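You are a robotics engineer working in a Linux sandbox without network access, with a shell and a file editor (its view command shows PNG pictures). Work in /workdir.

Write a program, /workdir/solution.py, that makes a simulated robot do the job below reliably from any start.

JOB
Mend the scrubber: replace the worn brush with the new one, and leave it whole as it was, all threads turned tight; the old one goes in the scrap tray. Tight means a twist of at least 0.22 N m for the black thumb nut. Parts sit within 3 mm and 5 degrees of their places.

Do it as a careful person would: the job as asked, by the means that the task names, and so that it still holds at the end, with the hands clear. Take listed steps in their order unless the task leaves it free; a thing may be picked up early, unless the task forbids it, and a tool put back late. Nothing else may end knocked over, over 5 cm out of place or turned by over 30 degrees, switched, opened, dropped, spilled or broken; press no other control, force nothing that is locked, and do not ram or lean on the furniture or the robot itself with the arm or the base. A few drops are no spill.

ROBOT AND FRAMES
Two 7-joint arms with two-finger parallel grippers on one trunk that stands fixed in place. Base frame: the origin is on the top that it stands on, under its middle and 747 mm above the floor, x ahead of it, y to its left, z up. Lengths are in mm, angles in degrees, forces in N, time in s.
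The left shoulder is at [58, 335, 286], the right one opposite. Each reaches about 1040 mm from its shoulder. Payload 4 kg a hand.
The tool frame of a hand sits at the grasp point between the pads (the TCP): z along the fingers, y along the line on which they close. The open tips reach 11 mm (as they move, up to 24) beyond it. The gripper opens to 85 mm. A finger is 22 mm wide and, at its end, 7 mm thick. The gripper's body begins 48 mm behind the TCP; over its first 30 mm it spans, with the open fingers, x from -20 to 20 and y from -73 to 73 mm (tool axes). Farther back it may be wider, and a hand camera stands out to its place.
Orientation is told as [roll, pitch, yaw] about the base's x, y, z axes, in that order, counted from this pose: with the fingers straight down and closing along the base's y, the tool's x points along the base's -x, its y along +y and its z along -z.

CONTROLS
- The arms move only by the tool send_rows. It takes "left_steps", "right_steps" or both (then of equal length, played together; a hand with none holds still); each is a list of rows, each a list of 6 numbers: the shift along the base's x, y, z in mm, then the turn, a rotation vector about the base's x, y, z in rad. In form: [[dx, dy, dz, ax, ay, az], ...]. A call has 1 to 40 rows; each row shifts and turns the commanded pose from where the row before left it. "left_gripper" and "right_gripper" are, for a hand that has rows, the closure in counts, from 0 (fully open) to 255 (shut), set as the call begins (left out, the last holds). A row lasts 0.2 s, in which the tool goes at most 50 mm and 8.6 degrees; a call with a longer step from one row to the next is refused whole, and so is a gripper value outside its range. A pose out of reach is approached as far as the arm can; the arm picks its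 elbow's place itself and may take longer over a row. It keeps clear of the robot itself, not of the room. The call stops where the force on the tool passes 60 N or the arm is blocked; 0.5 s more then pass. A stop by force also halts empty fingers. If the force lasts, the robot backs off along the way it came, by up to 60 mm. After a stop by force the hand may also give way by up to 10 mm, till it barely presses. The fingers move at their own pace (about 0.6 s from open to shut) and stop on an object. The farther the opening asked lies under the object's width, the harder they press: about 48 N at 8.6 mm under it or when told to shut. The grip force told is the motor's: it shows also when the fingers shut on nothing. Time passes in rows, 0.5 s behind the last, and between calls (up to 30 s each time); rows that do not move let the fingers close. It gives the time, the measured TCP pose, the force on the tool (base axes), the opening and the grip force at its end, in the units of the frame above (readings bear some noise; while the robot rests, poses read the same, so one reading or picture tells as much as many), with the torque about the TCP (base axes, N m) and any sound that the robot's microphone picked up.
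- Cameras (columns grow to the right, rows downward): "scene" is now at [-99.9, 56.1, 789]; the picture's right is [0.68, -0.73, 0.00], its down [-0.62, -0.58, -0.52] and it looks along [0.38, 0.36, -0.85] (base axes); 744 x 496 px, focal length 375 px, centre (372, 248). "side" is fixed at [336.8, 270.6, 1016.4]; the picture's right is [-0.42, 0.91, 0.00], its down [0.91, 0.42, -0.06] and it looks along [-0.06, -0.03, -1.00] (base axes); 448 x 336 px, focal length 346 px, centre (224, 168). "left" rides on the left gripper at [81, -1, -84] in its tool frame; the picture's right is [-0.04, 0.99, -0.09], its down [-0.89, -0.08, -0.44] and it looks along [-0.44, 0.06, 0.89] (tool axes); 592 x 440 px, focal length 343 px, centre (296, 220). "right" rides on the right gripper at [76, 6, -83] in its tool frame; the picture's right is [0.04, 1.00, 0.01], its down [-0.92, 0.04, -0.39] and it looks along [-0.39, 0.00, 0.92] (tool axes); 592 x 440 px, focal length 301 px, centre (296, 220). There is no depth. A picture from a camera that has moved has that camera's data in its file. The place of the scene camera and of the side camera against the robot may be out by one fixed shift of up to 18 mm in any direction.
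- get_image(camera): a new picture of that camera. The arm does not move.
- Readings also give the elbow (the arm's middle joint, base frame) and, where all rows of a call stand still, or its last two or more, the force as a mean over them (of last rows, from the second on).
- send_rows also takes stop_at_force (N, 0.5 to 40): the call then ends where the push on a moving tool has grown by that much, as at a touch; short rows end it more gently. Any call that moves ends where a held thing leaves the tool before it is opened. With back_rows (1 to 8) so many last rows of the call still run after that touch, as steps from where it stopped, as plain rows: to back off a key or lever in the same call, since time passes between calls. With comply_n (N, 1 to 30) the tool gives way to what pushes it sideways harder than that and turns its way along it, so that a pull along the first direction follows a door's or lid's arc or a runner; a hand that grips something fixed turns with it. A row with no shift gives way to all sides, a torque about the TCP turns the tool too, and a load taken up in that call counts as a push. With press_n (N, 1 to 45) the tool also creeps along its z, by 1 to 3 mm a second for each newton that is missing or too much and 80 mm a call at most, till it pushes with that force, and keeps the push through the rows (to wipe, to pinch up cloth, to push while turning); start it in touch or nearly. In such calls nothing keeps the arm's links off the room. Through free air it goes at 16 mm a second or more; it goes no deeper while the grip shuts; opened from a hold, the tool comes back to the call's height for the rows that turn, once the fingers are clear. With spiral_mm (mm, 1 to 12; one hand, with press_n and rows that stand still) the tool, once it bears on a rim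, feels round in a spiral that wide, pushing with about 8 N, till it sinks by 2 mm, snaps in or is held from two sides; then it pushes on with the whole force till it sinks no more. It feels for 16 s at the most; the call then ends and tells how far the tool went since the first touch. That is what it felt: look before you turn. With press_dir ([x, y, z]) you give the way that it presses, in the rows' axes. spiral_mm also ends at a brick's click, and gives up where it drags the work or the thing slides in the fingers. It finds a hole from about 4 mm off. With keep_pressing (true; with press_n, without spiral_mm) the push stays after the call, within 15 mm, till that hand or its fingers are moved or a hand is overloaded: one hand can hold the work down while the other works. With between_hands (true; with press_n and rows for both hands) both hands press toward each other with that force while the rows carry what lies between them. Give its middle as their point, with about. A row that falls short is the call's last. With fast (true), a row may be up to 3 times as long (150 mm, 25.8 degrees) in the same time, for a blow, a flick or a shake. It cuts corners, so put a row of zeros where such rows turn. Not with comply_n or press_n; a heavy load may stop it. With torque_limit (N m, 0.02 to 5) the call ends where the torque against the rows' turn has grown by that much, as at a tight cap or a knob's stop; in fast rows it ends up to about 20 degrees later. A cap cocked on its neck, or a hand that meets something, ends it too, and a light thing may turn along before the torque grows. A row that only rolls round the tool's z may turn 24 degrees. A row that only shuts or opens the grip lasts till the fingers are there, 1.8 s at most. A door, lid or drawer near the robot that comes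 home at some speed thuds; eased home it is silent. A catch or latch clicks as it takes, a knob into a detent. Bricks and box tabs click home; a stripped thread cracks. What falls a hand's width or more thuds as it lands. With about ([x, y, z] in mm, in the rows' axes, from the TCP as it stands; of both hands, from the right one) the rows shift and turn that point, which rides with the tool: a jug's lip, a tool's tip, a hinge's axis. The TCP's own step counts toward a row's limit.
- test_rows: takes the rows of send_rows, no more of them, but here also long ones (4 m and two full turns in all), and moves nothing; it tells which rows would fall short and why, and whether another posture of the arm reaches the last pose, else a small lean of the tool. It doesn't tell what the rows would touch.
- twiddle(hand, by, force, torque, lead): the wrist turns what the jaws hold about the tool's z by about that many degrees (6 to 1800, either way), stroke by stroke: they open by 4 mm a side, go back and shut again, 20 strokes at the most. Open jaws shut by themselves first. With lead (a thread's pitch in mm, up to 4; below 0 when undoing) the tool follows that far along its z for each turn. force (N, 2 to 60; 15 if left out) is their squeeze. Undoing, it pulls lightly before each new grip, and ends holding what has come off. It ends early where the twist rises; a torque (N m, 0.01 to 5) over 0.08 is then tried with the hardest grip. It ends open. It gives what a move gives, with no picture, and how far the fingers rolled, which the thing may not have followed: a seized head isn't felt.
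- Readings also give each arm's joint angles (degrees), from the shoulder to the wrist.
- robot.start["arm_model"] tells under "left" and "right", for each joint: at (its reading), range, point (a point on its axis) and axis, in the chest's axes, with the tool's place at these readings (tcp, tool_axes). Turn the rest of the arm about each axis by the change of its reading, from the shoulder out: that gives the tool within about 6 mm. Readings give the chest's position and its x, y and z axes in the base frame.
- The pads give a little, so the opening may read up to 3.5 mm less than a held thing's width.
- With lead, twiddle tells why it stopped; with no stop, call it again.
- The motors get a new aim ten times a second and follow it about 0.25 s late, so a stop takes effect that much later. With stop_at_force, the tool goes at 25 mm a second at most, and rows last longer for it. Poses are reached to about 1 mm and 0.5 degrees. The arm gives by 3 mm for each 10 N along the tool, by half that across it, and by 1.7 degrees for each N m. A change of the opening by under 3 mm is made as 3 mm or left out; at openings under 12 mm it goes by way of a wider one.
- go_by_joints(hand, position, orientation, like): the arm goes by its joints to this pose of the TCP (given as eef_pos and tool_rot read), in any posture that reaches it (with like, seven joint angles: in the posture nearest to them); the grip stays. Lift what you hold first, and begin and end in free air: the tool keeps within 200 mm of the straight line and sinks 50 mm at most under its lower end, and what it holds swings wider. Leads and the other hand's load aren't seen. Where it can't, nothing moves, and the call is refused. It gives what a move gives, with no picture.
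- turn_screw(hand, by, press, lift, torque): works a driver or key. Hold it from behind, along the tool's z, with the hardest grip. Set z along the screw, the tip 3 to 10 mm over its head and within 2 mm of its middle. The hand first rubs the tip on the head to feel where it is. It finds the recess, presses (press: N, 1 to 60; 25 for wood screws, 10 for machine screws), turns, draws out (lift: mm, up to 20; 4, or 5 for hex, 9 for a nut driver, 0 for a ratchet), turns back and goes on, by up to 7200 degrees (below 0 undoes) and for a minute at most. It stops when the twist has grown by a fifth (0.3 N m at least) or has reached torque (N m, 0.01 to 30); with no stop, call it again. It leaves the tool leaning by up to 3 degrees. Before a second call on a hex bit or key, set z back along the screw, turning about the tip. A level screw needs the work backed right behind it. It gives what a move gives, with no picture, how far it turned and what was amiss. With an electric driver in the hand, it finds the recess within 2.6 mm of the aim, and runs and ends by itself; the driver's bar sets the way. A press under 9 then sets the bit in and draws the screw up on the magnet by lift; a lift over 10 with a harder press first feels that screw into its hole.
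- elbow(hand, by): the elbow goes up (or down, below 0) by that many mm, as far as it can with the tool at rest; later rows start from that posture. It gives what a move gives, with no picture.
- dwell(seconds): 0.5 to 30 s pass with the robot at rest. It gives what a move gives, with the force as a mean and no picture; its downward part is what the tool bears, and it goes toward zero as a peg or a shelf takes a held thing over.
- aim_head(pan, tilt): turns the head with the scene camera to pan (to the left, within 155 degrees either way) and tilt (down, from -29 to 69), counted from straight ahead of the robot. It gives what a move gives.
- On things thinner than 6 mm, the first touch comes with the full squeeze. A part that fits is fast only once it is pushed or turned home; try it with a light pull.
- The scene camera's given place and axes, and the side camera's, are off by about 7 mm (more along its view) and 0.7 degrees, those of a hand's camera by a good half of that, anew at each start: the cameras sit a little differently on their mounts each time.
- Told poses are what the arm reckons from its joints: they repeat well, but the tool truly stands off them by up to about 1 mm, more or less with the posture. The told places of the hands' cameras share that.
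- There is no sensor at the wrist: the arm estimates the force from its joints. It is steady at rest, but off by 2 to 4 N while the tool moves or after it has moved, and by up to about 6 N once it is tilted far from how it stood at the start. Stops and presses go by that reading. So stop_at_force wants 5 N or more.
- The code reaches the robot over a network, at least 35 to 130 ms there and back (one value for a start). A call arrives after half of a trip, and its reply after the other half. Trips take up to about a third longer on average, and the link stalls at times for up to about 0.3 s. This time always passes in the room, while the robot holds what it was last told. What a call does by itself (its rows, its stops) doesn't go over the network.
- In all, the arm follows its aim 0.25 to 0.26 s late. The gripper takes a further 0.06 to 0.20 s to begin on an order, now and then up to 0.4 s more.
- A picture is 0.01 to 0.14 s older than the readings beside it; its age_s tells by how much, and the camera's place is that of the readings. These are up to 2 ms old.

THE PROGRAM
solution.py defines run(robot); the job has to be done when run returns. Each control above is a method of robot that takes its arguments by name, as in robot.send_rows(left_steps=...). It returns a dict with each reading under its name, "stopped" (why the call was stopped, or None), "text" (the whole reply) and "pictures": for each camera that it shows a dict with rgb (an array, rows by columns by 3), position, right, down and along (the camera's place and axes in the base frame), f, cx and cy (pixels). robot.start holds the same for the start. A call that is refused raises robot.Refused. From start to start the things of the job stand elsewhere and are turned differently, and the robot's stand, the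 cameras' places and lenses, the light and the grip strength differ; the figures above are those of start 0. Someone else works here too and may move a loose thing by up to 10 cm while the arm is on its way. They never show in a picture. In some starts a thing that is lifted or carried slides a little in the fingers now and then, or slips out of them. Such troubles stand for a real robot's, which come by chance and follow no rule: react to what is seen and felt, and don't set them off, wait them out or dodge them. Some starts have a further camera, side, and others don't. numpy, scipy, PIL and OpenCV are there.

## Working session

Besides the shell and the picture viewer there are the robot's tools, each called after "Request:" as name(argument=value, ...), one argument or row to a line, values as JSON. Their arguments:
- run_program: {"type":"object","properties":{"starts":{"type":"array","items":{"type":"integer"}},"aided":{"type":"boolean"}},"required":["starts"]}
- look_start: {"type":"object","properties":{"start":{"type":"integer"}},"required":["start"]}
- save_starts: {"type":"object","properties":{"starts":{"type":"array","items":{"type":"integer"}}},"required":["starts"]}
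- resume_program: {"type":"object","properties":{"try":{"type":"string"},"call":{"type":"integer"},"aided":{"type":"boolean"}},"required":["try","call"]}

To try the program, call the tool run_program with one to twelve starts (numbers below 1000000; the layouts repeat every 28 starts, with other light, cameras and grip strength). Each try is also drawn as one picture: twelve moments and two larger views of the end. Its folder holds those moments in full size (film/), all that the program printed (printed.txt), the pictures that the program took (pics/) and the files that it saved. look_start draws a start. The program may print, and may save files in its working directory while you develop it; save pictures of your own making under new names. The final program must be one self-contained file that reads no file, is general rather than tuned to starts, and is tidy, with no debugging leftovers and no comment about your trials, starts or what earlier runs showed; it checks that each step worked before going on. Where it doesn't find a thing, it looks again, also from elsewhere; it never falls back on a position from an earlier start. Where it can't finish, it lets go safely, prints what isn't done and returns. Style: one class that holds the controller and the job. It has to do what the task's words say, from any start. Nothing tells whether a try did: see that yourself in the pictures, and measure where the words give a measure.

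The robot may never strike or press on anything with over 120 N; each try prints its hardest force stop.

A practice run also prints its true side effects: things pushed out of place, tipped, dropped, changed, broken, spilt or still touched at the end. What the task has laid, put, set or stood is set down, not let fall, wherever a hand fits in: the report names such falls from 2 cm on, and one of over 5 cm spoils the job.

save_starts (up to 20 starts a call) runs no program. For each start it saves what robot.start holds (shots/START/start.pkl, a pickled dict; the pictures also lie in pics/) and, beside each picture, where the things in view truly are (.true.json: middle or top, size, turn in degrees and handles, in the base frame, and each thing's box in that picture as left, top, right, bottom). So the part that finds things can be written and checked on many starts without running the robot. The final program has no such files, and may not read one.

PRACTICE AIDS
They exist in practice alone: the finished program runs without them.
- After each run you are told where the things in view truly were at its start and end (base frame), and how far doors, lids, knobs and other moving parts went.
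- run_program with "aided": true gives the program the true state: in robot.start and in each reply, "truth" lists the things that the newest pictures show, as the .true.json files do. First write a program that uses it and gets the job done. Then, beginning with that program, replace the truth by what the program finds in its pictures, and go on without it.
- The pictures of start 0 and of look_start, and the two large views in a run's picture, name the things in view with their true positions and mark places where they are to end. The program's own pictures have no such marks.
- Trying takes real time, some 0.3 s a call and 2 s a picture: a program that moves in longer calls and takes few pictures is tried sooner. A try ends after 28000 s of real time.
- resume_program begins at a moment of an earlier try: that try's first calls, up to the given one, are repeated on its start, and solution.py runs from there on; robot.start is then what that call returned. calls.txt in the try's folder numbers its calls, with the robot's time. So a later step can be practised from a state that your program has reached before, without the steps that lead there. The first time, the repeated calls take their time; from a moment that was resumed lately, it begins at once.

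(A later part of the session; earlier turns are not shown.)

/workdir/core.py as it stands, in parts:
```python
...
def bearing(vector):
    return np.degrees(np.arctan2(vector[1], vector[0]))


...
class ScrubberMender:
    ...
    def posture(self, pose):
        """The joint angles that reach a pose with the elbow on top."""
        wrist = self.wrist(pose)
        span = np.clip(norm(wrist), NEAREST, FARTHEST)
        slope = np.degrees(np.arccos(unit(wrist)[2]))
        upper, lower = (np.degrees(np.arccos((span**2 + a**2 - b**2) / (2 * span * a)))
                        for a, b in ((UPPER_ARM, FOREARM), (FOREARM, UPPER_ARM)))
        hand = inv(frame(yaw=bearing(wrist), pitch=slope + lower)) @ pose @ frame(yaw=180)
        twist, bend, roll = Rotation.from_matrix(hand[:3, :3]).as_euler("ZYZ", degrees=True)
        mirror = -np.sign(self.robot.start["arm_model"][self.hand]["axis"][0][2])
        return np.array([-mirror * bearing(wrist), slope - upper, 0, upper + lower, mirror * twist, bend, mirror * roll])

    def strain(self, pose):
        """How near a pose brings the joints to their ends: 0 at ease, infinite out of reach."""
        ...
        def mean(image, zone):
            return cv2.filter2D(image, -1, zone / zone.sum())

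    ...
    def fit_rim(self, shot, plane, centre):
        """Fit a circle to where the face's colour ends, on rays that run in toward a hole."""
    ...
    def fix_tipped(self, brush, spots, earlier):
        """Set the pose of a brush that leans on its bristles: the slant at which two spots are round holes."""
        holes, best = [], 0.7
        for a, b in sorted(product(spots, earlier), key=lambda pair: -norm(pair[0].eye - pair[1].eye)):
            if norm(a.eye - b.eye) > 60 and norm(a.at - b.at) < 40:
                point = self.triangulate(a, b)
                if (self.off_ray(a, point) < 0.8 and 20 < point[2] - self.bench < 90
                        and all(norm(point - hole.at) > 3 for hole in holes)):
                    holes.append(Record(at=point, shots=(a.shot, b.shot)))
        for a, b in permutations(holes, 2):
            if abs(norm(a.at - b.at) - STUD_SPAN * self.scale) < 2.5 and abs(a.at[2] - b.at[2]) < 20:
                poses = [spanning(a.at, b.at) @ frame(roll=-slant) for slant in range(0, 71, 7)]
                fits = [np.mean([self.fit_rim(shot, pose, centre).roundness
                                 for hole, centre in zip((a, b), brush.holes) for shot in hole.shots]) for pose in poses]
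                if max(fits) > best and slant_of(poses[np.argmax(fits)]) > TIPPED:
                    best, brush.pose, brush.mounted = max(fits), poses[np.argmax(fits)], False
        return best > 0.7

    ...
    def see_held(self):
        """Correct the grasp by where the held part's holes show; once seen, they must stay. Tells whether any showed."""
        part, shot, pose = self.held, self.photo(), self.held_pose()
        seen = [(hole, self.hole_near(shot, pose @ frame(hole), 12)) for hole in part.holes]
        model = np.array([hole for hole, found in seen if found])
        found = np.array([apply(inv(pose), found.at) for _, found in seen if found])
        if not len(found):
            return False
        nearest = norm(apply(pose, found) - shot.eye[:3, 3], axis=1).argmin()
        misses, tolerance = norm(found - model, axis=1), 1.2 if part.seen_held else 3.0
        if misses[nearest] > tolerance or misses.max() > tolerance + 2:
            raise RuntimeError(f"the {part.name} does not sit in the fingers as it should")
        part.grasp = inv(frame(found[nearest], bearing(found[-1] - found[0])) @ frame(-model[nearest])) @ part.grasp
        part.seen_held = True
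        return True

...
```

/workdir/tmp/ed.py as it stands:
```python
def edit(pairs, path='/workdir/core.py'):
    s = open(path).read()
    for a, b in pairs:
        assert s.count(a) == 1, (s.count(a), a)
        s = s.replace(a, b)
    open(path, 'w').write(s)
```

Request:
run_program(
  starts=[200,202,204,207,209,220],
  aided=true,
)

```text
start 200: the program ran to its end; ended at 350 s after 213 calls; force stops 0; side effects: none; picture: runs/027_start200/film.png
truly, at the start (base frame, mm): scrubber base middle [289.0, -385.0, 42.0], turned -87.0 degrees; new brush middle [312.0, -677.0, 32.0], turned 133.0 degrees; clamp bar middle [283.0, -281.0, 73.0], turned -87.0 degrees; side brush middle [293.0, -474.0, 36.0], turned 93.0 degrees; clamp bar middle [294.0, -488.0, 73.0], turned 93.0 degrees; black thumb nut middle [227.0, -284.0, 88.0], turned -87.0 degrees; black thumb nut middle [339.0, -278.0, 88.0], turned -87.0 degrees; black thumb nut middle [238.0, -491.0, 88.0], turned -87.0 degrees; black thumb nut middle [350.0, -485.0, 88.0], turned -87.0 degrees; worn brush middle [284.0, -289.0, 36.0], turned -87.0 degrees; scrub scrap top [192.0, -98.0, -3.0], turned -85.0 degrees; boot scrubber leaflet middle [561.0, -318.0, 116.0], turned -97.0 degrees; scrap tray middle [192.0, -98.0, 10.0], turned -85.0 degrees; spares board middle [310.0, -672.0, -3.0], turned -104.0 degrees
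truly, at the end (base frame, mm): scrubber base middle [289.0, -385.0, 42.0], turned -87.0 degrees; new brush middle [327.0, -692.0, 32.0], turned 134.0 degrees; clamp bar middle [283.0, -281.0, 73.0], turned -87.0 degrees; side brush middle [293.0, -474.0, 36.0], turned 93.0 degrees; clamp bar middle [294.0, -488.0, 73.0], turned 93.0 degrees; black thumb nut middle [227.0, -284.0, 88.0], turned -87.0 degrees; black thumb nut middle [339.0, -278.0, 88.0], turned -87.0 degrees; black thumb nut middle [238.0, -491.0, 88.0], turned -87.0 degrees; black thumb nut middle [350.0, -485.0, 88.0], turned -87.0 degrees; worn brush middle [284.0, -289.0, 36.0], turned -87.0 degrees; scrub scrap top [192.0, -98.0, -3.0], turned -85.0 degrees; spares board middle [310.0, -672.0, -3.0], turned -104.0 degrees; boot scrubber leaflet middle [561.0, -318.0, 116.0], turned -97.0 degrees
tipped
<291.9 -656.0 59.6 y42.7 t35.0>
stood
<325.3 -690.8 63.5 y43.8 t0.0>
tipped
<295.4 -661.1 56.9 y43.7 t35.0>
stood
<329.2 -694.8 63.8 y43.9 t0.0>
tipped
<299.3 -665.1 57.2 y43.7 t35.0>
stood
<333.4 -699.4 63.8 y43.9 t0.0>
tipped
<303.4 -669.1 57.6 y43.7 t35.0>
stood
<336.6 -702.7 64.2 y43.7 t0.0>

start 202: the program ran to its end; ended at 330 s after 200 calls; force stops 0; side effects: none; picture: runs/027_start202/film.png
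truly, at the start (base frame, mm): scrubber base middle [522.0, -393.0, 42.0], turned -62.0 degrees; new brush middle [724.0, -640.0, 34.0], turned 127.0 degrees; clamp bar middle [477.0, -309.0, 71.0], turned -62.0 degrees; side brush middle [561.0, -466.0, 37.0], turned 118.0 degrees; clamp bar middle [567.0, -478.0, 71.0], turned 118.0 degrees; black thumb nut middle [431.0, -334.0, 86.0], turned -26.0 degrees; black thumb nut middle [523.0, -285.0, 85.0], turned -62.0 degrees; black thumb nut middle [522.0, -502.0, 85.0], turned -62.0 degrees; black thumb nut middle [613.0, -453.0, 85.0], turned -62.0 degrees; worn brush middle [480.0, -315.0, 37.0], turned -62.0 degrees; scrub scrap top [277.0, -253.0, 1.0], turned -48.0 degrees; boot scrubber leaflet middle [733.0, -211.0, 120.0], turned -50.0 degrees
truly, at the end (base frame, mm): scrubber base middle [522.0, -393.0, 42.0], turned -62.0 degrees; new brush middle [746.0, -668.0, 34.0], turned 131.0 degrees; clamp bar middle [477.0, -309.0, 71.0], turned -62.0 degrees; side brush middle [561.0, -466.0, 37.0], turned 118.0 degrees; clamp bar middle [567.0, -478.0, 71.0], turned 118.0 degrees; black thumb nut middle [431.0, -334.0, 86.0], turned -26.0 degrees; black thumb nut middle [523.0, -285.0, 85.0], turned -62.0 degrees; black thumb nut middle [522.0, -502.0, 85.0], turned -62.0 degrees; black thumb nut middle [613.0, -453.0, 85.0], turned -62.0 degrees; worn brush middle [480.0, -315.0, 37.0], turned -62.0 degrees; scrub scrap top [277.0, -253.0, 1.0], turned -48.0 degrees; spares board middle [705.0, -666.0, 1.0], turned -49.0 degrees; boot scrubber leaflet middle [733.0, -211.0, 120.0], turned -50.0 degrees
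tipped
<708.5 -618.0 61.2 y37.1 t35.0>
stood
<737.3 -656.3 63.4 y37.1 t0.0>
tipped
<712.6 -624.5 58.7 y37.0 t35.0>
stood
<741.8 -662.8 62.5 y37.4 t0.0>
tipped
<716.9 -631.2 55.9 y37.6 t35.2>
the new brush did not stand up
tipped
<721.6 -637.9 56.2 y40.4 t35.1>
stood
<755.2 -676.8 63.5 y41.1 t0.0>

start 204: the program ran to its end; ended at 383 s after 225 calls; force stops 0; side effects: none; picture: runs/027_start204/film.png
truly, at the start (base frame, mm): scrubber base middle [373.0, -377.0, 47.0], turned -31.0 degrees; new brush middle [602.0, -499.0, 38.0], turned 149.0 degrees; clamp bar middle [286.0, -324.0, 78.0], turned -31.0 degrees; side brush middle [448.0, -423.0, 42.0], turned 149.0 degrees; clamp bar middle [460.0, -430.0, 78.0], turned 149.0 degrees; black thumb nut middle [257.0, -371.0, 92.0], turned -31.0 degrees; black thumb nut middle [315.0, -277.0, 93.0], turned 101.0 degrees; black thumb nut middle [431.0, -477.0, 92.0], turned -31.0 degrees; black thumb nut middle [488.0, -383.0, 92.0], turned -31.0 degrees; worn brush middle [293.0, -328.0, 42.0], turned -31.0 degrees; scrub scrap top [197.0, -171.0, 3.0], turned -63.0 degrees; boot scrubber leaflet middle [564.0, -74.0, 129.0], turned -41.0 degrees; spares board middle [611.0, -520.0, 3.0], turned -35.0 degrees; scrap tray middle [197.0, -171.0, 14.0], turned -63.0 degrees
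truly, at the end (base frame, mm): scrubber base middle [373.0, -377.0, 47.0], turned -31.0 degrees; new brush middle [625.0, -512.0, 38.0], turned 148.0 degrees; clamp bar middle [286.0, -324.0, 78.0], turned -31.0 degrees; side brush middle [448.0, -423.0, 42.0], turned 149.0 degrees; clamp bar middle [460.0, -430.0, 78.0], turned 149.0 degrees; black thumb nut middle [257.0, -371.0, 92.0], turned -31.0 degrees; black thumb nut middle [315.0, -277.0, 93.0], turned 101.0 degrees; black thumb nut middle [431.0, -477.0, 92.0], turned -31.0 degrees; black thumb nut middle [488.0, -383.0, 92.0], turned -31.0 degrees; worn brush middle [293.0, -328.0, 42.0], turned -31.0 degrees; scrub scrap top [197.0, -171.0, 3.0], turned -63.0 degrees; spares board middle [611.0, -520.0, 3.0], turned -35.0 degrees; boot scrubber leaflet middle [564.0, -74.0, 129.0], turned -41.0 degrees
tipped
<576.4 -482.6 64.6 y58.8 t35.0>
stood
<619.9 -510.0 69.2 y58.1 t0.0>
tipped
<582.4 -486.7 64.5 y58.5 t35.0>
stood
<625.7 -512.9 69.2 y58.2 t0.0>
tipped
<587.1 -488.8 64.0 y58.4 t35.0>
stood
<631.7 -516.0 69.2 y58.5 t0.0>
tipped
<594.5 -493.0 64.0 y58.8 t35.0>
stood
<637.1 -519.3 69.7 y57.9 t0.0>

start 207: the program ran to its end; ended at 318 s after 194 calls; force stops 0; side effects: none; picture: runs/027_start207/film.png
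truly, at the start (base frame, mm): scrubber base middle [438.0, 203.0, 41.0], turned 29.0 degrees; new brush middle [761.0, 353.0, 32.0], turned -4.0 degrees; clamp bar middle [348.0, 153.0, 72.0], turned 29.0 degrees; side brush middle [517.0, 246.0, 35.0], turned -151.0 degrees; clamp bar middle [529.0, 253.0, 72.0], turned -151.0 degrees; black thumb nut middle [375.0, 104.0, 88.0], turned 75.0 degrees; black thumb nut middle [321.0, 202.0, 87.0], turned 29.0 degrees; black thumb nut middle [556.0, 204.0, 87.0], turned 29.0 degrees; black thumb nut middle [502.0, 302.0, 87.0], turned 29.0 degrees; worn brush middle [354.0, 157.0, 35.0], turned 29.0 degrees; scrub scrap top [257.0, -22.0, -4.0], turned 13.0 degrees; scrap tray middle [257.0, -22.0, 8.0], turned 13.0 degrees; boot scrubber leaflet middle [322.0, 453.0, 124.0], turned 23.0 degrees
truly, at the end (base frame, mm): scrubber base middle [438.0, 203.0, 41.0], turned 29.0 degrees; new brush middle [735.0, 354.0, 25.0], turned -4.0 degrees; clamp bar middle [348.0, 153.0, 72.0], turned 29.0 degrees; side brush middle [517.0, 246.0, 35.0], turned -151.0 degrees; clamp bar middle [529.0, 253.0, 72.0], turned -151.0 degrees; black thumb nut middle [375.0, 104.0, 88.0], turned 75.0 degrees; black thumb nut middle [321.0, 202.0, 87.0], turned 29.0 degrees; black thumb nut middle [556.0, 204.0, 87.0], turned 29.0 degrees; black thumb nut middle [502.0, 302.0, 87.0], turned 29.0 degrees; worn brush middle [354.0, 157.0, 35.0], turned 29.0 degrees; scrub scrap top [257.0, -22.0, -4.0], turned 13.0 degrees; spares board middle [701.0, 316.0, -4.0], turned 17.0 degrees; boot scrubber leaflet middle [322.0, 453.0, 124.0], turned 23.0 degrees
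tipped
<792.2 351.1 57.8 y-93.7 t35.0>
the new brush did not stand up
tipped
<780.4 351.8 56.6 y-93.6 t35.0>
the new brush did not stand up
tipped
<767.3 353.1 57.5 y-93.6 t35.0>
the new brush did not stand up
tipped
<754.6 353.4 57.5 y-93.2 t35.0>
the new brush did not stand up

start 209: the program ran to its end; ended at 373 s after 222 calls; force stops 0; side effects: none; picture: runs/027_start209/film.png
truly, at the start (base frame, mm): scrubber base middle [551.0, -403.0, 47.0], turned 1.0 degrees; new brush middle [746.0, -641.0, 37.0], turned -78.0 degrees; clamp bar middle [449.0, -405.0, 77.0], turned 1.0 degrees; side brush middle [639.0, -400.0, 41.0], turned -179.0 degrees; clamp bar middle [652.0, -400.0, 77.0], turned -179.0 degrees; black thumb nut middle [450.0, -460.0, 94.0], turned 172.0 degrees; black thumb nut middle [448.0, -350.0, 92.0], turned 1.0 degrees; black thumb nut middle [654.0, -455.0, 92.0], turned 1.0 degrees; black thumb nut middle [651.0, -345.0, 92.0], turned 1.0 degrees; worn brush middle [456.0, -405.0, 41.0], turned 1.0 degrees; scrub scrap top [293.0, -344.0, 3.0], turned -25.0 degrees; scrap tray middle [293.0, -344.0, 16.0], turned -25.0 degrees; yellow t-shirt middle [158.0, 90.0, 25.0], its own corners (two of the hem, then the upper outer ends) [[174.0, 100.0, 0.0], [106.0, 104.0, 0.0], [64.0, 105.0, 4.0], [255.0, 105.0, 0.0]], the middle of its top edge [61.0, 152.0, 0.0], 24% lying open
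truly, at the end (base frame, mm): scrubber base middle [551.0, -403.0, 47.0], turned 1.0 degrees; new brush middle [742.0, -630.0, 31.0], turned -88.0 degrees; clamp bar middle [449.0, -405.0, 77.0], turned 1.0 degrees; side brush middle [639.0, -400.0, 41.0], turned -179.0 degrees; clamp bar middle [652.0, -400.0, 77.0], turned -179.0 degrees; black thumb nut middle [450.0, -460.0, 94.0], turned 172.0 degrees; black thumb nut middle [448.0, -350.0, 92.0], turned 1.0 degrees; black thumb nut middle [654.0, -455.0, 92.0], turned 1.0 degrees; black thumb nut middle [651.0, -345.0, 92.0], turned 1.0 degrees; worn brush middle [456.0, -405.0, 41.0], turned 1.0 degrees; scrub scrap top [293.0, -344.0, 3.0], turned -25.0 degrees; spares board middle [789.0, -628.0, 3.0], turned -39.0 degrees
tipped
<752.2 -670.2 65.6 y-164.8 t35.3>
the new brush did not stand up
tipped
<749.0 -663.3 61.4 y-167.3 t35.1>
stood
<740.0 -615.7 69.6 y-171.1 t0.0>
tipped
<747.3 -658.6 67.2 y-172.4 t42.1>
stood
<742.3 -606.9 68.0 y-175.7 t0.0>
tipped
<746.1 -652.2 63.1 y-174.2 t42.0>
the new brush did not stand up

start 220: the program ran to its end; ended at 348 s after 201 calls; force stops 0; side effects: none; picture: runs/027_start220/film.png
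truly, at the start (base frame, mm): scrubber base middle [525.0, 484.0, 41.0], turned 48.0 degrees; new brush middle [676.0, 701.0, 32.0], turned -64.0 degrees; clamp bar middle [460.0, 411.0, 71.0], turned 48.0 degrees; side brush middle [582.0, 547.0, 36.0], turned -132.0 degrees; clamp bar middle [590.0, 557.0, 70.0], turned -132.0 degrees; black thumb nut middle [499.0, 375.0, 86.0], turned 54.0 degrees; black thumb nut middle [421.0, 446.0, 85.0], turned -104.0 degrees; black thumb nut middle [630.0, 521.0, 85.0], turned 48.0 degrees; black thumb nut middle [551.0, 592.0, 85.0], turned 48.0 degrees; worn brush middle [465.0, 416.0, 36.0], turned 48.0 degrees; scrub scrap top [323.0, 274.0, -1.0], turned 32.0 degrees; scrap tray middle [323.0, 274.0, 10.0], turned 32.0 degrees; boot scrubber leaflet middle [317.0, 754.0, 119.0], turned 47.0 degrees; spares board middle [678.0, 714.0, -1.0], turned 44.0 degrees
truly, at the end (base frame, mm): scrubber base middle [525.0, 484.0, 41.0], turned 48.0 degrees; new brush middle [661.0, 733.0, 32.0], turned -64.0 degrees; clamp bar middle [460.0, 411.0, 71.0], turned 48.0 degrees; side brush middle [582.0, 547.0, 36.0], turned -132.0 degrees; clamp bar middle [590.0, 557.0, 70.0], turned -132.0 degrees; black thumb nut middle [499.0, 375.0, 86.0], turned 54.0 degrees; black thumb nut middle [421.0, 446.0, 85.0], turned -104.0 degrees; black thumb nut middle [630.0, 521.0, 85.0], turned 48.0 degrees; black thumb nut middle [551.0, 592.0, 85.0], turned 48.0 degrees; worn brush middle [465.0, 416.0, 36.0], turned 48.0 degrees; scrub scrap top [323.0, 274.0, -1.0], turned 32.0 degrees; spares board middle [674.0, 723.0, -1.0], turned 44.0 degrees; boot scrubber leaflet middle [317.0, 754.0, 119.0], turned 47.0 degrees
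tipped
<687.4 677.1 53.9 y-153.3 t35.0>
stood
<665.4 721.1 62.1 y-153.1 t0.0>
tipped
<683.4 685.7 54.5 y-153.1 t35.0>
stood
<663.0 729.4 62.4 y-154.3 t0.0>
tipped
<680.2 693.7 55.7 y-154.3 t35.0>
stood
<659.2 737.4 62.5 y-154.5 t0.0>
tipped
<675.9 700.7 53.6 y-154.6 t35.1>
stood
<654.8 745.4 61.5 y-154.2 t0.0>
```

```bash
cd /workdir; cp core.py tmp/core_v7.py; cp core.py solution.py; python3 -m pyflakes solution.py 2>&1 | head; awk 'length>120{print FILENAME": "FNR": "length}' solution.py; grep -n -i "trial\|start [0-9]\|debug\|truth\|open(\|pickle\|TODO" solution.py; python3 - <<'E'
import ast,re
src=open('/workdir/solution.py').read(); t=ast.parse(src)
names=[n.name for n in ast.walk(t) if isinstance(n,ast.FunctionDef)]
names+=[x.id for n in t.body if isinstance(n,ast.Assign) for x in ast.walk(n.targets[0]) if isinstance(x,ast.Name)]
print([n for n in names if len(re.findall(r'\b'+n+r'\b',src))<2], len(src.splitlines()))
E
```

```text
python3.13: No module named pyflakes
solution.py: 162: 121
solution.py: 849: 121
solution.py: 981: 121
['__init__'] 1387
```

```bash
cd /workdir/tmp && python3 - <<'E'
from ed import edit
edit([('''        return np.array([-mirror * bearing(wrist), slope - upper, 0, upper + lower, mirror * twist, bend, mirror * roll])
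''','''        return np.array([-mirror * bearing(wrist), slope - upper, 0, upper + lower,
                         mirror * twist, bend, mirror * roll])
'''),
('''                fits = [np.mean([self.fit_rim(shot, pose, centre).roundness
                                 for hole, centre in zip((a, b), brush.holes) for shot in hole.shots]) for pose in poses]
''','''                fits = [np.mean([self.fit_rim(shot, pose, centre).roundness for hole, centre in zip((a, b), brush.holes)
                                 for shot in hole.shots]) for pose in poses]
'''),
('''"""Correct the grasp by where the held part's holes show; once seen, they must stay. Tells whether any showed."""''',
 '''"""Correct the grasp by where the held part's holes show; once seen, they must stay. Tells whether any did."""''')])
E
cd /workdir && cp core.py tmp/core_v7.py && cp core.py solution.py && python3 -c "import solution" && awk 'length>120' solution.py; md5sum solution.py
```

```text
8f81d1ba0e1a42e710339f6ca2ac99db  solution.py
```

Request:
run_program(
  starts=[504,507,509,511,513,515,518,520,522,524,528,531],
)

```text
start 504: the program ran to its end; ended at 1519 s after 873 calls; force stops 0; side effects: none; picture: runs/028_start504/film.png
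truly, at the start (base frame, mm): scrubber base middle [289.0, 346.0, 36.0], turned 62.0 degrees; new brush middle [275.0, 683.0, 28.0], turned 101.0 degrees; clamp bar middle [247.0, 266.0, 63.0], turned 62.0 degrees; side brush middle [326.0, 415.0, 31.0], turned -118.0 degrees; clamp bar middle [332.0, 426.0, 63.0], turned -118.0 degrees; black thumb nut middle [290.0, 243.0, 78.0], turned -59.0 degrees; black thumb nut middle [203.0, 289.0, 77.0], turned 107.0 degrees; black thumb nut middle [376.0, 403.0, 76.0], turned 62.0 degrees; black thumb nut middle [289.0, 449.0, 76.0], turned 62.0 degrees; worn brush middle [250.0, 272.0, 31.0], turned 62.0 degrees; scrub scrap top [184.0, 132.0, -3.0], turned 62.0 degrees; scrap tray middle [184.0, 132.0, 10.0], turned 62.0 degrees; spares board middle [303.0, 664.0, -3.0], turned 53.0 degrees
truly, at the end (base frame, mm): scrubber base middle [290.0, 345.0, 36.0], turned 60.0 degrees; new brush middle [251.0, 277.0, 31.0], turned 60.0 degrees; clamp bar middle [244.0, 267.0, 63.0], turned 60.0 degrees; side brush middle [329.0, 413.0, 31.0], turned -120.0 degrees; clamp bar middle [336.0, 424.0, 63.0], turned -120.0 degrees; black thumb nut middle [287.0, 242.0, 76.0], turned 143.0 degrees; black thumb nut middle [202.0, 291.0, 76.0], turned 144.0 degrees; black thumb nut middle [378.0, 399.0, 76.0], turned 38.0 degrees; black thumb nut middle [293.0, 449.0, 76.0], turned 41.0 degrees; worn brush middle [184.0, 133.0, 25.0], turned 62.0 degrees; scrub scrap top [184.0, 132.0, -3.0], turned 62.0 degrees; spares board middle [303.0, 664.0, -3.0], turned 53.0 degrees; scrap tray middle [184.0, 132.0, 10.0], turned 62.0 degrees
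Done: find and measure the scrubber.
Done: find the tray and room on the bench.
Done: find the new brush.
Done: take off the first nut.
Done: take off the second nut.
Done: take off the clamp bar.
Done: put the worn brush in the tray.
Done: fit the new brush.
Done: fit the clamp bar.
Done: fit and tighten the first nut.
Mishap: the thumb nut does not sit in the fingers as it should.
Mishap: the thumb nut does not sit in the fingers as it should.
Done: fit and tighten the second nut.
Done: check that the third nut is tight.
Done: check that the fourth nut is tight.
Done: bring the hand clear.
The scrubber is mended.

start 507: the program ran to its end; ended at 1337 s after 743 calls; force stops 0; side effects: none; picture: runs/028_start507/film.png
truly, at the start (base frame, mm): scrubber base middle [413.0, -565.0, 48.0], turned -16.0 degrees; new brush middle [672.0, -774.0, 39.0], turned -21.0 degrees; clamp bar middle [313.0, -537.0, 79.0], turned -16.0 degrees; side brush middle [499.0, -590.0, 42.0], turned 164.0 degrees; clamp bar middle [513.0, -594.0, 79.0], turned 164.0 degrees; black thumb nut middle [297.0, -591.0, 95.0], turned 89.0 degrees; black thumb nut middle [328.0, -483.0, 97.0], turned -81.0 degrees; black thumb nut middle [497.0, -648.0, 94.0], turned -16.0 degrees; black thumb nut middle [528.0, -540.0, 94.0], turned -16.0 degrees; worn brush middle [320.0, -539.0, 43.0], turned -16.0 degrees; scrub scrap top [227.0, -388.0, 3.0], turned -49.0 degrees; boot scrubber leaflet middle [655.0, -337.0, 128.0], turned -43.0 degrees; scrap tray middle [227.0, -388.0, 15.0], turned -49.0 degrees
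truly, at the end (base frame, mm): scrubber base middle [412.0, -565.0, 48.0], turned -16.0 degrees; new brush middle [327.0, -541.0, 42.0], turned -16.0 degrees; clamp bar middle [313.0, -537.0, 79.0], turned -16.0 degrees; side brush middle [499.0, -590.0, 42.0], turned 164.0 degrees; clamp bar middle [512.0, -594.0, 79.0], turned 164.0 degrees; black thumb nut middle [297.0, -591.0, 94.0], turned 107.0 degrees; black thumb nut middle [328.0, -483.0, 94.0], turned 92.0 degrees; black thumb nut middle [497.0, -648.0, 94.0], turned -36.0 degrees; black thumb nut middle [528.0, -540.0, 94.0], turned -33.0 degrees; worn brush middle [257.0, -403.0, 35.0], turned 131.0 degrees; scrub scrap top [227.0, -388.0, 3.0], turned -49.0 degrees; spares board middle [635.0, -783.0, 3.0], turned -42.0 degrees; boot scrubber leaflet middle [655.0, -337.0, 128.0], turned -43.0 degrees
Done: find and measure the scrubber.
Done: find the tray and room on the bench.
Done: find the new brush.
Done: take off the first nut.
Done: take off the second nut.
Done: take off the clamp bar.
Done: put the worn brush in the tray.
Done: fit the new brush.
Done: fit the clamp bar.
Done: fit and tighten the first nut.
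Done: fit and tighten the second nut.
Done: check that the third nut is tight.
Done: check that the fourth nut is tight.
Done: bring the hand clear.
The scrubber is mended.

start 509: the program ran to its end; ended at 1198 s after 672 calls; force stops 0; side effects: none; picture: runs/028_start509/film.png
truly, at the start (base frame, mm): scrubber base middle [520.0, -498.0, 43.0], turned -43.0 degrees; new brush middle [778.0, -681.0, 34.0], turned -108.0 degrees; clamp bar middle [444.0, -429.0, 74.0], turned -43.0 degrees; side brush middle [584.0, -557.0, 37.0], turned 137.0 degrees; clamp bar middle [595.0, -567.0, 73.0], turned 137.0 degrees; black thumb nut middle [407.0, -469.0, 90.0], turned 74.0 degrees; black thumb nut middle [482.0, -388.0, 90.0], turned 77.0 degrees; black thumb nut middle [557.0, -607.0, 88.0], turned -43.0 degrees; black thumb nut middle [632.0, -526.0, 88.0], turned -43.0 degrees; worn brush middle [450.0, -434.0, 37.0], turned -43.0 degrees; scrub scrap top [278.0, -336.0, -1.0], turned -34.0 degrees; scrap tray middle [278.0, -336.0, 10.0], turned -34.0 degrees
truly, at the end (base frame, mm): scrubber base middle [519.0, -497.0, 43.0], turned -43.0 degrees; new brush middle [454.0, -438.0, 37.0], turned -43.0 degrees; clamp bar middle [444.0, -429.0, 73.0], turned -43.0 degrees; side brush middle [584.0, -557.0, 37.0], turned 137.0 degrees; clamp bar middle [594.0, -566.0, 73.0], turned 137.0 degrees; black thumb nut middle [407.0, -469.0, 88.0], turned -38.0 degrees; black thumb nut middle [482.0, -388.0, 88.0], turned 10.0 degrees; black thumb nut middle [557.0, -607.0, 88.0], turned -65.0 degrees; black thumb nut middle [632.0, -526.0, 88.0], turned -56.0 degrees; worn brush middle [299.0, -329.0, 29.0], turned 147.0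 degrees; scrub scrap top [278.0, -336.0, -1.0], turned -34.0 degrees; spares board middle [801.0, -649.0, -1.0], turned -47.0 degrees
Done: find and measure the scrubber.
Done: find the tray and room on the bench.
Done: find the new brush.
Done: take off the first nut.
Done: take off the second nut.
Done: take off the clamp bar.
Done: put the worn brush in the tray.
Done: fit the new brush.
Done: fit the clamp bar.
Done: fit and tighten the first nut.
Done: fit and tighten the second nut.
Done: check that the third nut is tight.
Done: check that the fourth nut is tight.
Done: bring the hand clear.
The scrubber is mended.

start 511: the program ran to its end; ended at 1261 s after 684 calls; force stops 0; side effects: none; picture: runs/028_start511/film.png
truly, at the start (base frame, mm): scrubber base middle [534.0, 508.0, 40.0], turned 32.0 degrees; new brush middle [810.0, 730.0, 32.0], turned -117.0 degrees; clamp bar middle [454.0, 458.0, 68.0], turned 32.0 degrees; side brush middle [604.0, 552.0, 35.0], turned -148.0 degrees; clamp bar middle [615.0, 558.0, 68.0], turned -148.0 degrees; black thumb nut middle [481.0, 414.0, 83.0], turned -78.0 degrees; black thumb nut middle [426.0, 501.0, 84.0], turned -123.0 degrees; black thumb nut middle [642.0, 515.0, 82.0], turned 32.0 degrees; black thumb nut middle [587.0, 602.0, 82.0], turned 32.0 degrees; worn brush middle [459.0, 461.0, 35.0], turned 32.0 degrees; scrub scrap top [410.0, 248.0, -1.0], turned 42.0 degrees; boot scrubber leaflet middle [314.0, 724.0, 124.0], turned 42.0 degrees; scrap tray middle [410.0, 248.0, 12.0], turned 42.0 degrees
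truly, at the end (base frame, mm): scrubber base middle [534.0, 507.0, 40.0], turned 32.0 degrees; new brush middle [465.0, 464.0, 35.0], turned 32.0 degrees; clamp bar middle [454.0, 457.0, 68.0], turned 32.0 degrees; side brush middle [604.0, 551.0, 35.0], turned -148.0 degrees; clamp bar middle [614.0, 558.0, 68.0], turned -148.0 degrees; black thumb nut middle [481.0, 413.0, 82.0], turned 76.0 degrees; black thumb nut middle [426.0, 500.0, 82.0], turned -66.0 degrees; black thumb nut middle [642.0, 515.0, 82.0], turned 10.0 degrees; black thumb nut middle [587.0, 602.0, 82.0], turned 11.0 degrees; worn brush middle [411.0, 250.0, 28.0], turned 42.0 degrees; scrub scrap top [410.0, 248.0, -1.0], turned 42.0 degrees; spares board middle [811.0, 711.0, -1.0], turned 57.0 degrees; boot scrubber leaflet middle [314.0, 724.0, 124.0], turned 42.0 degrees
Done: find and measure the scrubber.
Done: find the tray and room on the bench.
Done: find the new brush.
Done: take off the first nut.
Done: take off the second nut.
Done: take off the clamp bar.
Done: put the worn brush in the tray.
Done: fit the new brush.
Done: fit the clamp bar.
Mishap: the fingers did not close on the thumb nut.
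Done: fit and tighten the first nut.
Mishap: the thumb nut does not sit in the fingers as it should.
Done: fit and tighten the second nut.
Done: check that the third nut is tight.
Done: check that the fourth nut is tight.
Done: bring the hand clear.
The scrubber is mended.

start 513: the program ran to its end; ended at 1334 s after 769 calls; force stops 0; side effects: none; picture: runs/028_start513/film.png
truly, at the start (base frame, mm): scrubber base middle [502.0, -477.0, 35.0], turned -46.0 degrees; new brush middle [766.0, -718.0, 28.0], turned -75.0 degrees; clamp bar middle [437.0, -409.0, 64.0], turned -46.0 degrees; side brush middle [559.0, -535.0, 30.0], turned 134.0 degrees; clamp bar middle [568.0, -544.0, 64.0], turned 134.0 degrees; black thumb nut middle [400.0, -445.0, 78.0], turned -134.0 degrees; black thumb nut middle [474.0, -374.0, 77.0], turned -46.0 degrees; black thumb nut middle [531.0, -580.0, 77.0], turned -46.0 degrees; black thumb nut middle [604.0, -509.0, 77.0], turned -46.0 degrees; worn brush middle [442.0, -414.0, 30.0], turned -46.0 degrees; scrub scrap top [315.0, -358.0, -5.0], turned -47.0 degrees; scrap tray middle [315.0, -358.0, 6.0], turned -47.0 degrees
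truly, at the end (base frame, mm): scrubber base middle [502.0, -476.0, 35.0], turned -46.0 degrees; new brush middle [445.0, -419.0, 30.0], turned -45.0 degrees; clamp bar middle [437.0, -409.0, 64.0], turned -46.0 degrees; side brush middle [558.0, -534.0, 30.0], turned 134.0 degrees; clamp bar middle [567.0, -544.0, 64.0], turned 134.0 degrees; black thumb nut middle [399.0, -445.0, 77.0], turned 28.0 degrees; black thumb nut middle [472.0, -374.0, 77.0], turned -144.0 degrees; black thumb nut middle [531.0, -579.0, 77.0], turned -63.0 degrees; black thumb nut middle [604.0, -508.0, 77.0], turned -59.0 degrees; worn brush middle [317.0, -355.0, 23.0], turned 134.0 degrees; scrub scrap top [315.0, -358.0, -5.0], turned -47.0 degrees; spares board middle [719.0, -683.0, -4.0], turned -38.0 degrees; scrap tray middle [315.0, -358.0, 6.0], turned -47.0 degrees
Done: find and measure the scrubber.
Done: find the tray and room on the bench.
Done: find the new brush.
Done: take off the first nut.
Done: take off the second nut.
Done: take off the clamp bar.
Done: put the worn brush in the tray.
Done: fit the new brush.
Done: fit the clamp bar.
Done: fit and tighten the first nut.
Done: fit and tighten the second nut.
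Done: check that the third nut is tight.
Done: check that the fourth nut is tight.
Done: bring the hand clear.
The scrubber is mended.

start 515: the program ran to its end; ended at 1128 s after 593 calls; force stops 0; side effects: none; picture: runs/028_start515/film.png
truly, at the start (base frame, mm): scrubber base middle [438.0, 203.0, 41.0], turned 29.0 degrees; new brush middle [761.0, 353.0, 32.0], turned -4.0 degrees; clamp bar middle [348.0, 153.0, 72.0], turned 29.0 degrees; side brush middle [517.0, 246.0, 35.0], turned -151.0 degrees; clamp bar middle [529.0, 253.0, 72.0], turned -151.0 degrees; black thumb nut middle [375.0, 104.0, 88.0], turned 75.0 degrees; black thumb nut middle [321.0, 202.0, 87.0], turned 29.0 degrees; black thumb nut middle [556.0, 204.0, 87.0], turned 29.0 degrees; black thumb nut middle [502.0, 302.0, 87.0], turned 29.0 degrees; worn brush middle [354.0, 157.0, 35.0], turned 29.0 degrees; scrub scrap top [257.0, -22.0, -4.0], turned 13.0 degrees; boot scrubber leaflet middle [322.0, 453.0, 124.0], turned 23.0 degrees; scrap tray middle [257.0, -22.0, 8.0], turned 13.0 degrees
truly, at the end (base frame, mm): scrubber base middle [438.0, 203.0, 41.0], turned 29.0 degrees; new brush middle [360.0, 160.0, 35.0], turned 29.0 degrees; clamp bar middle [347.0, 154.0, 72.0], turned 29.0 degrees; side brush middle [516.0, 246.0, 35.0], turned -151.0 degrees; clamp bar middle [529.0, 253.0, 72.0], turned -151.0 degrees; black thumb nut middle [375.0, 104.0, 87.0], turned 142.0 degrees; black thumb nut middle [321.0, 202.0, 87.0], turned 78.0 degrees; black thumb nut middle [556.0, 204.0, 87.0], turned 3.0 degrees; black thumb nut middle [502.0, 302.0, 87.0], turned 6.0 degrees; worn brush middle [262.0, -22.0, 27.0], turned 13.0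 degrees; scrub scrap top [257.0, -22.0, -4.0], turned 13.0 degrees; spares board middle [717.0, 315.0, -4.0], turned 16.0 degrees; boot scrubber leaflet middle [322.0, 453.0, 124.0], turned 23.0 degrees
Done: find and measure the scrubber.
Done: find the tray and room on the bench.
Done: find the new brush.
Done: take off the first nut.
Done: take off the second nut.
Done: take off the clamp bar.
Done: put the worn brush in the tray.
Done: fit the new brush.
Mishap: the clamp bar does not sit in the fingers as it should.
Done: fit the clamp bar.
Done: fit and tighten the first nut.
Done: fit and tighten the second nut.
Done: check that the third nut is tight.
Done: check that the fourth nut is tight.
Done: bring the hand clear.
The scrubber is mended.

start 518: the program ran to its end; ended at 1165 s after 685 calls; force stops 0; side effects: none; picture: runs/028_start518/film.png
truly, at the start (base frame, mm): scrubber base middle [567.0, -543.0, 42.0], turned -31.0 degrees; new brush middle [837.0, -681.0, 34.0], turned 63.0 degrees; clamp bar middle [489.0, -496.0, 70.0], turned -31.0 degrees; side brush middle [634.0, -585.0, 37.0], turned 149.0 degrees; clamp bar middle [645.0, -591.0, 70.0], turned 149.0 degrees; black thumb nut middle [463.0, -538.0, 84.0], turned 5.0 degrees; black thumb nut middle [515.0, -453.0, 83.0], turned -31.0 degrees; black thumb nut middle [619.0, -634.0, 83.0], turned -31.0 degrees; black thumb nut middle [671.0, -549.0, 83.0], turned -31.0 degrees; worn brush middle [494.0, -499.0, 37.0], turned -31.0 degrees; scrub scrap top [346.0, -352.0, 3.0], turned -34.0 degrees; scrap tray middle [346.0, -352.0, 14.0], turned -34.0 degrees; yellow t-shirt middle [214.0, 7.0, 25.0], its own corners (two of the hem, then the upper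 outer ends) [[230.0, 18.0, 0.0], [163.0, 22.0, 0.0], [121.0, 24.0, 4.0], [311.0, 22.0, 0.0]], the middle of its top edge [118.0, 71.0, 0.0], 24% lying open
truly, at the end (base frame, mm): scrubber base middle [567.0, -543.0, 42.0], turned -31.0 degrees; new brush middle [499.0, -503.0, 37.0], turned -32.0 degrees; clamp bar middle [488.0, -496.0, 70.0], turned -32.0 degrees; side brush middle [634.0, -585.0, 37.0], turned 149.0 degrees; clamp bar middle [645.0, -591.0, 70.0], turned 149.0 degrees; black thumb nut middle [463.0, -538.0, 83.0], turned 10.0 degrees; black thumb nut middle [515.0, -453.0, 83.0], turned 2.0 degrees; black thumb nut middle [619.0, -633.0, 83.0], turned -46.0 degrees; black thumb nut middle [671.0, -549.0, 83.0], turned -47.0 degrees; worn brush middle [346.0, -350.0, 30.0], turned -34.0 degrees; scrub scrap top [346.0, -352.0, 3.0], turned -34.0 degrees; spares board middle [828.0, -708.0, 3.0], turned -36.0 degrees; boot scrubber leaflet middle [772.0, -273.0, 122.0], turned -37.0 degrees
Done: find and measure the scrubber.
Done: find the tray and room on the bench.
Done: find the new brush.
Done: take off the first nut.
Done: take off the second nut.
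Done: take off the clamp bar.
Done: put the worn brush in the tray.
Mishap: the new brush slipped out of the fingers.
Done: fit the new brush.
Done: fit the clamp bar.
Done: fit and tighten the first nut.
Done: fit and tighten the second nut.
Done: check that the third nut is tight.
Done: check that the fourth nut is tight.
Done: bring the hand clear.
The scrubber is mended.

start 520: the program ran to its end; ended at 1278 s after 703 calls; force stops 0; side effects: none; picture: runs/028_start520/film.png
truly, at the start (base frame, mm): scrubber base middle [421.0, 311.0, 33.0], turned 49.0 degrees; new brush middle [574.0, 560.0, 26.0], turned -29.0 degrees; clamp bar middle [360.0, 242.0, 61.0], turned 49.0 degrees; side brush middle [473.0, 370.0, 29.0], turned -131.0 degrees; clamp bar middle [481.0, 380.0, 61.0], turned -131.0 degrees; black thumb nut middle [397.0, 209.0, 76.0], turned -141.0 degrees; black thumb nut middle [323.0, 275.0, 75.0], turned -164.0 degrees; black thumb nut middle [519.0, 347.0, 74.0], turned 49.0 degrees; black thumb nut middle [444.0, 412.0, 74.0], turned 49.0 degrees; worn brush middle [365.0, 247.0, 29.0], turned 49.0 degrees; scrub scrap top [186.0, 122.0, -6.0], turned 57.0 degrees; boot scrubber leaflet middle [159.0, 615.0, 117.0], turned 48.0 degrees; spares board middle [567.0, 584.0, -6.0], turned 47.0 degrees; scrap tray middle [186.0, 122.0, 6.0], turned 57.0 degrees
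truly, at the end (base frame, mm): scrubber base middle [419.0, 311.0, 33.0], turned 48.0 degrees; new brush middle [367.0, 252.0, 29.0], turned 48.0 degrees; clamp bar middle [358.0, 242.0, 61.0], turned 47.0 degrees; side brush middle [472.0, 370.0, 29.0], turned -132.0 degrees; clamp bar middle [481.0, 379.0, 61.0], turned -132.0 degrees; black thumb nut middle [395.0, 210.0, 74.0], turned 53.0 degrees; black thumb nut middle [321.0, 276.0, 74.0], turned 136.0 degrees; black thumb nut middle [518.0, 346.0, 74.0], turned 19.0 degrees; black thumb nut middle [444.0, 412.0, 74.0], turned 31.0 degrees; worn brush middle [188.0, 122.0, 22.0], turned 57.0 degrees; scrub scrap top [186.0, 122.0, -6.0], turned 57.0 degrees; spares board middle [567.0, 584.0, -6.0], turned 47.0 degrees
Done: find and measure the scrubber.
Done: find the tray and room on the bench.
Done: find the new brush.
Done: take off the first nut.
Done: take off the second nut.
Done: take off the clamp bar.
Done: put the worn brush in the tray.
Done: fit the new brush.
Done: fit the clamp bar.
Done: fit and tighten the first nut.
Done: fit and tighten the second nut.
Done: check that the third nut is tight.
Done: check that the fourth nut is tight.
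Done: bring the hand clear.
The scrubber is mended.

start 522: the program ran to its end; ended at 1269 s after 680 calls; force stops 0; side effects: none; picture: runs/028_start522/film.png
truly, at the start (base frame, mm): scrubber base middle [487.0, -596.0, 45.0], turned -62.0 degrees; new brush middle [672.0, -782.0, 36.0], turned 150.0 degrees; clamp bar middle [439.0, -505.0, 76.0], turned -62.0 degrees; side brush middle [528.0, -674.0, 40.0], turned 118.0 degrees; clamp bar middle [534.0, -686.0, 76.0], turned 118.0 degrees; black thumb nut middle [390.0, -531.0, 91.0], turned -62.0 degrees; black thumb nut middle [488.0, -480.0, 94.0], turned -58.0 degrees; black thumb nut middle [485.0, -712.0, 91.0], turned -62.0 degrees; black thumb nut middle [583.0, -661.0, 91.0], turned -62.0 degrees; worn brush middle [443.0, -512.0, 40.0], turned -62.0 degrees; scrub scrap top [257.0, -410.0, 1.0], turned -12.0 degrees; scrap tray middle [257.0, -410.0, 13.0], turned -12.0 degrees; boot scrubber leaflet middle [744.0, -351.0, 125.0], turned -34.0 degrees; yellow t-shirt middle [201.0, -10.0, 23.0], its own corners (two of the hem, then the upper outer ends) [[218.0, -2.0, -1.0], [152.0, 12.0, -1.0], [111.0, 20.0, 3.0], [299.0, -9.0, -2.0]], the middle of its top edge [115.0, 67.0, -1.0], 24% lying open
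truly, at the end (base frame, mm): scrubber base middle [488.0, -595.0, 45.0], turned -62.0 degrees; new brush middle [447.0, -517.0, 40.0], turned -63.0 degrees; clamp bar middle [441.0, -504.0, 76.0], turned -62.0 degrees; side brush middle [529.0, -673.0, 40.0], turned 118.0 degrees; clamp bar middle [535.0, -685.0, 76.0], turned 118.0 degrees; black thumb nut middle [391.0, -530.0, 91.0], turned -10.0 degrees; black thumb nut middle [489.0, -478.0, 91.0], turned 113.0 degrees; black thumb nut middle [486.0, -711.0, 91.0], turned -83.0 degrees; black thumb nut middle [584.0, -659.0, 91.0], turned -82.0 degrees; worn brush middle [288.0, -420.0, 32.0], turned -13.0 degrees; scrub scrap top [256.0, -411.0, 1.0], turned -13.0 degrees; spares board middle [714.0, -830.0, 1.0], turned -56.0 degrees
Done: find and measure the scrubber.
Done: find the tray and room on the bench.
Done: find the new brush.
Done: take off the first nut.
Done: take off the second nut.
Done: take off the clamp bar.
Done: put the worn brush in the tray.
Done: fit the new brush.
Done: fit the clamp bar.
Done: fit and tighten the first nut.
Done: fit and tighten the second nut.
Done: check that the third nut is tight.
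Done: check that the fourth nut is tight.
Done: bring the hand clear.
The scrubber is mended.

start 524: the program ran to its end; ended at 1160 s after 665 calls; force stops 0; side effects: none; picture: runs/028_start524/film.png
truly, at the start (base frame, mm): scrubber base middle [364.0, -642.0, 44.0], turned -42.0 degrees; new brush middle [538.0, -882.0, 35.0], turned -75.0 degrees; clamp bar middle [290.0, -575.0, 74.0], turned -42.0 degrees; side brush middle [427.0, -699.0, 38.0], turned 138.0 degrees; clamp bar middle [437.0, -708.0, 73.0], turned 138.0 degrees; black thumb nut middle [254.0, -615.0, 88.0], turned -42.0 degrees; black thumb nut middle [326.0, -535.0, 89.0], turned -111.0 degrees; black thumb nut middle [401.0, -748.0, 88.0], turned -42.0 degrees; black thumb nut middle [473.0, -669.0, 88.0], turned -42.0 degrees; worn brush middle [295.0, -580.0, 38.0], turned -42.0 degrees; scrub scrap top [192.0, -465.0, 1.0], turned -31.0 degrees; boot scrubber leaflet middle [619.0, -462.0, 122.0], turned -31.0 degrees; scrap tray middle [192.0, -465.0, 13.0], turned -31.0 degrees
truly, at the end (base frame, mm): scrubber base middle [363.0, -641.0, 44.0], turned -43.0 degrees; new brush middle [301.0, -583.0, 38.0], turned -43.0 degrees; clamp bar middle [290.0, -574.0, 73.0], turned -42.0 degrees; side brush middle [427.0, -699.0, 38.0], turned 137.0 degrees; clamp bar middle [436.0, -708.0, 73.0], turned 137.0 degrees; black thumb nut middle [254.0, -614.0, 88.0], turned 84.0 degrees; black thumb nut middle [327.0, -535.0, 88.0], turned -11.0 degrees; black thumb nut middle [400.0, -748.0, 88.0], turned -58.0 degrees; black thumb nut middle [473.0, -669.0, 88.0], turned -61.0 degrees; worn brush middle [208.0, -475.0, 31.0], turned -18.0 degrees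; scrub scrap top [192.0, -465.0, 1.0], turned -31.0 degrees; spares board middle [541.0, -898.0, 1.0], turned -40.0 degrees; boot scrubber leaflet middle [619.0, -462.0, 122.0], turned -31.0 degrees
Done: find and measure the scrubber.
Done: find the tray and room on the bench.
Done: find the new brush.
Done: take off the first nut.
Done: take off the second nut.
Done: take off the clamp bar.
Done: put the worn brush in the tray.
Done: fit the new brush.
Done: fit the clamp bar.
Done: fit and tighten the first nut.
Done: fit and tighten the second nut.
Done: check that the third nut is tight.
Done: check that the fourth nut is tight.
Done: bring the hand clear.
The scrubber is mended.

start 528: the program ran to its end; ended at 1243 s after 696 calls; force stops 0; side effects: none; picture: runs/028_start528/film.png
truly, at the start (base frame, mm): scrubber base middle [525.0, 483.0, 41.0], turned 48.0 degrees; new brush middle [676.0, 701.0, 32.0], turned -64.0 degrees; clamp bar middle [460.0, 411.0, 71.0], turned 48.0 degrees; side brush middle [582.0, 546.0, 36.0], turned -132.0 degrees; clamp bar middle [591.0, 556.0, 70.0], turned -132.0 degrees; black thumb nut middle [500.0, 375.0, 86.0], turned 54.0 degrees; black thumb nut middle [421.0, 446.0, 85.0], turned -104.0 degrees; black thumb nut middle [630.0, 521.0, 85.0], turned 48.0 degrees; black thumb nut middle [551.0, 592.0, 85.0], turned 48.0 degrees; worn brush middle [465.0, 416.0, 36.0], turned 48.0 degrees; scrub scrap top [323.0, 274.0, -1.0], turned 32.0 degrees; boot scrubber leaflet middle [317.0, 753.0, 119.0], turned 47.0 degrees; scrap tray middle [323.0, 274.0, 10.0], turned 32.0 degrees
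truly, at the end (base frame, mm): scrubber base middle [525.0, 483.0, 41.0], turned 48.0 degrees; new brush middle [469.0, 419.0, 36.0], turned 48.0 degrees; clamp bar middle [461.0, 411.0, 70.0], turned 48.0 degrees; side brush middle [582.0, 546.0, 36.0], turned -132.0 degrees; clamp bar middle [591.0, 556.0, 70.0], turned -132.0 degrees; black thumb nut middle [499.0, 375.0, 85.0], turned 83.0 degrees; black thumb nut middle [421.0, 446.0, 85.0], turned 136.0 degrees; black thumb nut middle [630.0, 521.0, 85.0], turned 29.0 degrees; black thumb nut middle [551.0, 592.0, 85.0], turned 29.0 degrees; worn brush middle [339.0, 284.0, 29.0], turned 32.0 degrees; scrub scrap top [323.0, 274.0, -1.0], turned 32.0 degrees; spares board middle [679.0, 714.0, -1.0], turned 44.0 degrees; boot scrubber leaflet middle [317.0, 753.0, 119.0], turned 47.0 degrees
Done: find and measure the scrubber.
Done: find the tray and room on the bench.
Done: find the new brush.
Done: take off the first nut.
Done: take off the second nut.
Done: take off the clamp bar.
Done: put the worn brush in the tray.
Done: fit the new brush.
Done: fit the clamp bar.
Done: fit and tighten the first nut.
Done: fit and tighten the second nut.
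Done: check that the third nut is tight.
Done: check that the fourth nut is tight.
Done: bring the hand clear.
The scrubber is mended.

start 531: the program ran to its end; ended at 1171 s after 660 calls; force stops 0; side effects: none; picture: runs/028_start531/film.png
truly, at the start (base frame, mm): scrubber base middle [598.0, -548.0, 39.0], turned -17.0 degrees; new brush middle [813.0, -683.0, 32.0], turned -99.0 degrees; clamp bar middle [513.0, -521.0, 66.0], turned -17.0 degrees; side brush middle [672.0, -571.0, 35.0], turned 163.0 degrees; clamp bar middle [684.0, -575.0, 66.0], turned 163.0 degrees; black thumb nut middle [499.0, -567.0, 79.0], turned -17.0 degrees; black thumb nut middle [528.0, -475.0, 81.0], turned 116.0 degrees; black thumb nut middle [669.0, -621.0, 79.0], turned -17.0 degrees; black thumb nut middle [698.0, -529.0, 79.0], turned -17.0 degrees; worn brush middle [519.0, -523.0, 35.0], turned -17.0 degrees; scrub scrap top [376.0, -365.0, 1.0], turned -15.0 degrees; scrap tray middle [376.0, -365.0, 14.0], turned -15.0 degrees; yellow t-shirt middle [187.0, 22.0, 23.0], its own corners (two of the hem, then the upper outer ends) [[203.0, 33.0, -1.0], [135.0, 34.0, -1.0], [93.0, 34.0, 3.0], [283.0, 41.0, -2.0]], the middle of its top edge [88.0, 81.0, -1.0], 24% lying open
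truly, at the end (base frame, mm): scrubber base middle [598.0, -548.0, 39.0], turned -18.0 degrees; new brush middle [525.0, -525.0, 35.0], turned -17.0 degrees; clamp bar middle [514.0, -522.0, 66.0], turned -18.0 degrees; side brush middle [672.0, -571.0, 35.0], turned 162.0 degrees; clamp bar middle [684.0, -575.0, 66.0], turned 162.0 degrees; black thumb nut middle [499.0, -567.0, 79.0], turned -155.0 degrees; black thumb nut middle [528.0, -475.0, 79.0], turned -58.0 degrees; black thumb nut middle [669.0, -621.0, 79.0], turned -34.0 degrees; black thumb nut middle [698.0, -529.0, 79.0], turned -36.0 degrees; worn brush middle [372.0, -391.0, 28.0], turned -15.0 degrees; scrub scrap top [376.0, -365.0, 1.0], turned -15.0 degrees; spares board middle [865.0, -656.0, 1.0], turned -42.0 degrees
Done: find and measure the scrubber.
Done: find the tray and room on the bench.
Done: find the new brush.
Done: take off the first nut.
Done: take off the second nut.
Done: take off the clamp bar.
Done: put the worn brush in the tray.
Done: fit the new brush.
Done: fit the clamp bar.
Done: fit and tighten the first nut.
Done: fit and tighten the second nut.
Done: check that the third nut is tight.
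Done: check that the fourth nut is tight.
Done: bring the hand clear.
The scrubber is mended.
```

```bash
cd /workdir; md5sum solution.py; ls runs/028_start518; tail -22 runs/028_start518/calls.txt | cut -c1-260
```

```text
8f81d1ba0e1a42e710339f6ca2ac99db  solution.py
calls.txt
film
film.png
pics
printed.txt
solution.py
664 1136.5 s send_rows
665 1137.4 s send_rows
666 1138.6 s send_rows
667 1139.9 s go_by_joints
668 1140.9 s send_rows
669 1141.9 s dwell
670 1142.0 s get_image
671 1144.2 s send_rows
672 1145.9 s send_rows
673 1148.4 s send_rows
674 1149.8 s send_rows
675 1150.7 s send_rows
676 1152.4 s send_rows
677 1154.1 s send_rows
678 1156.1 s send_rows
679 1157.7 s send_rows
680 1158.7 s send_rows
681 1159.6 s send_rows
682 1161.0 s send_rows
683 1161.9 s send_rows
684 1163.0 s send_rows
685 1164.8 s send_rows
```

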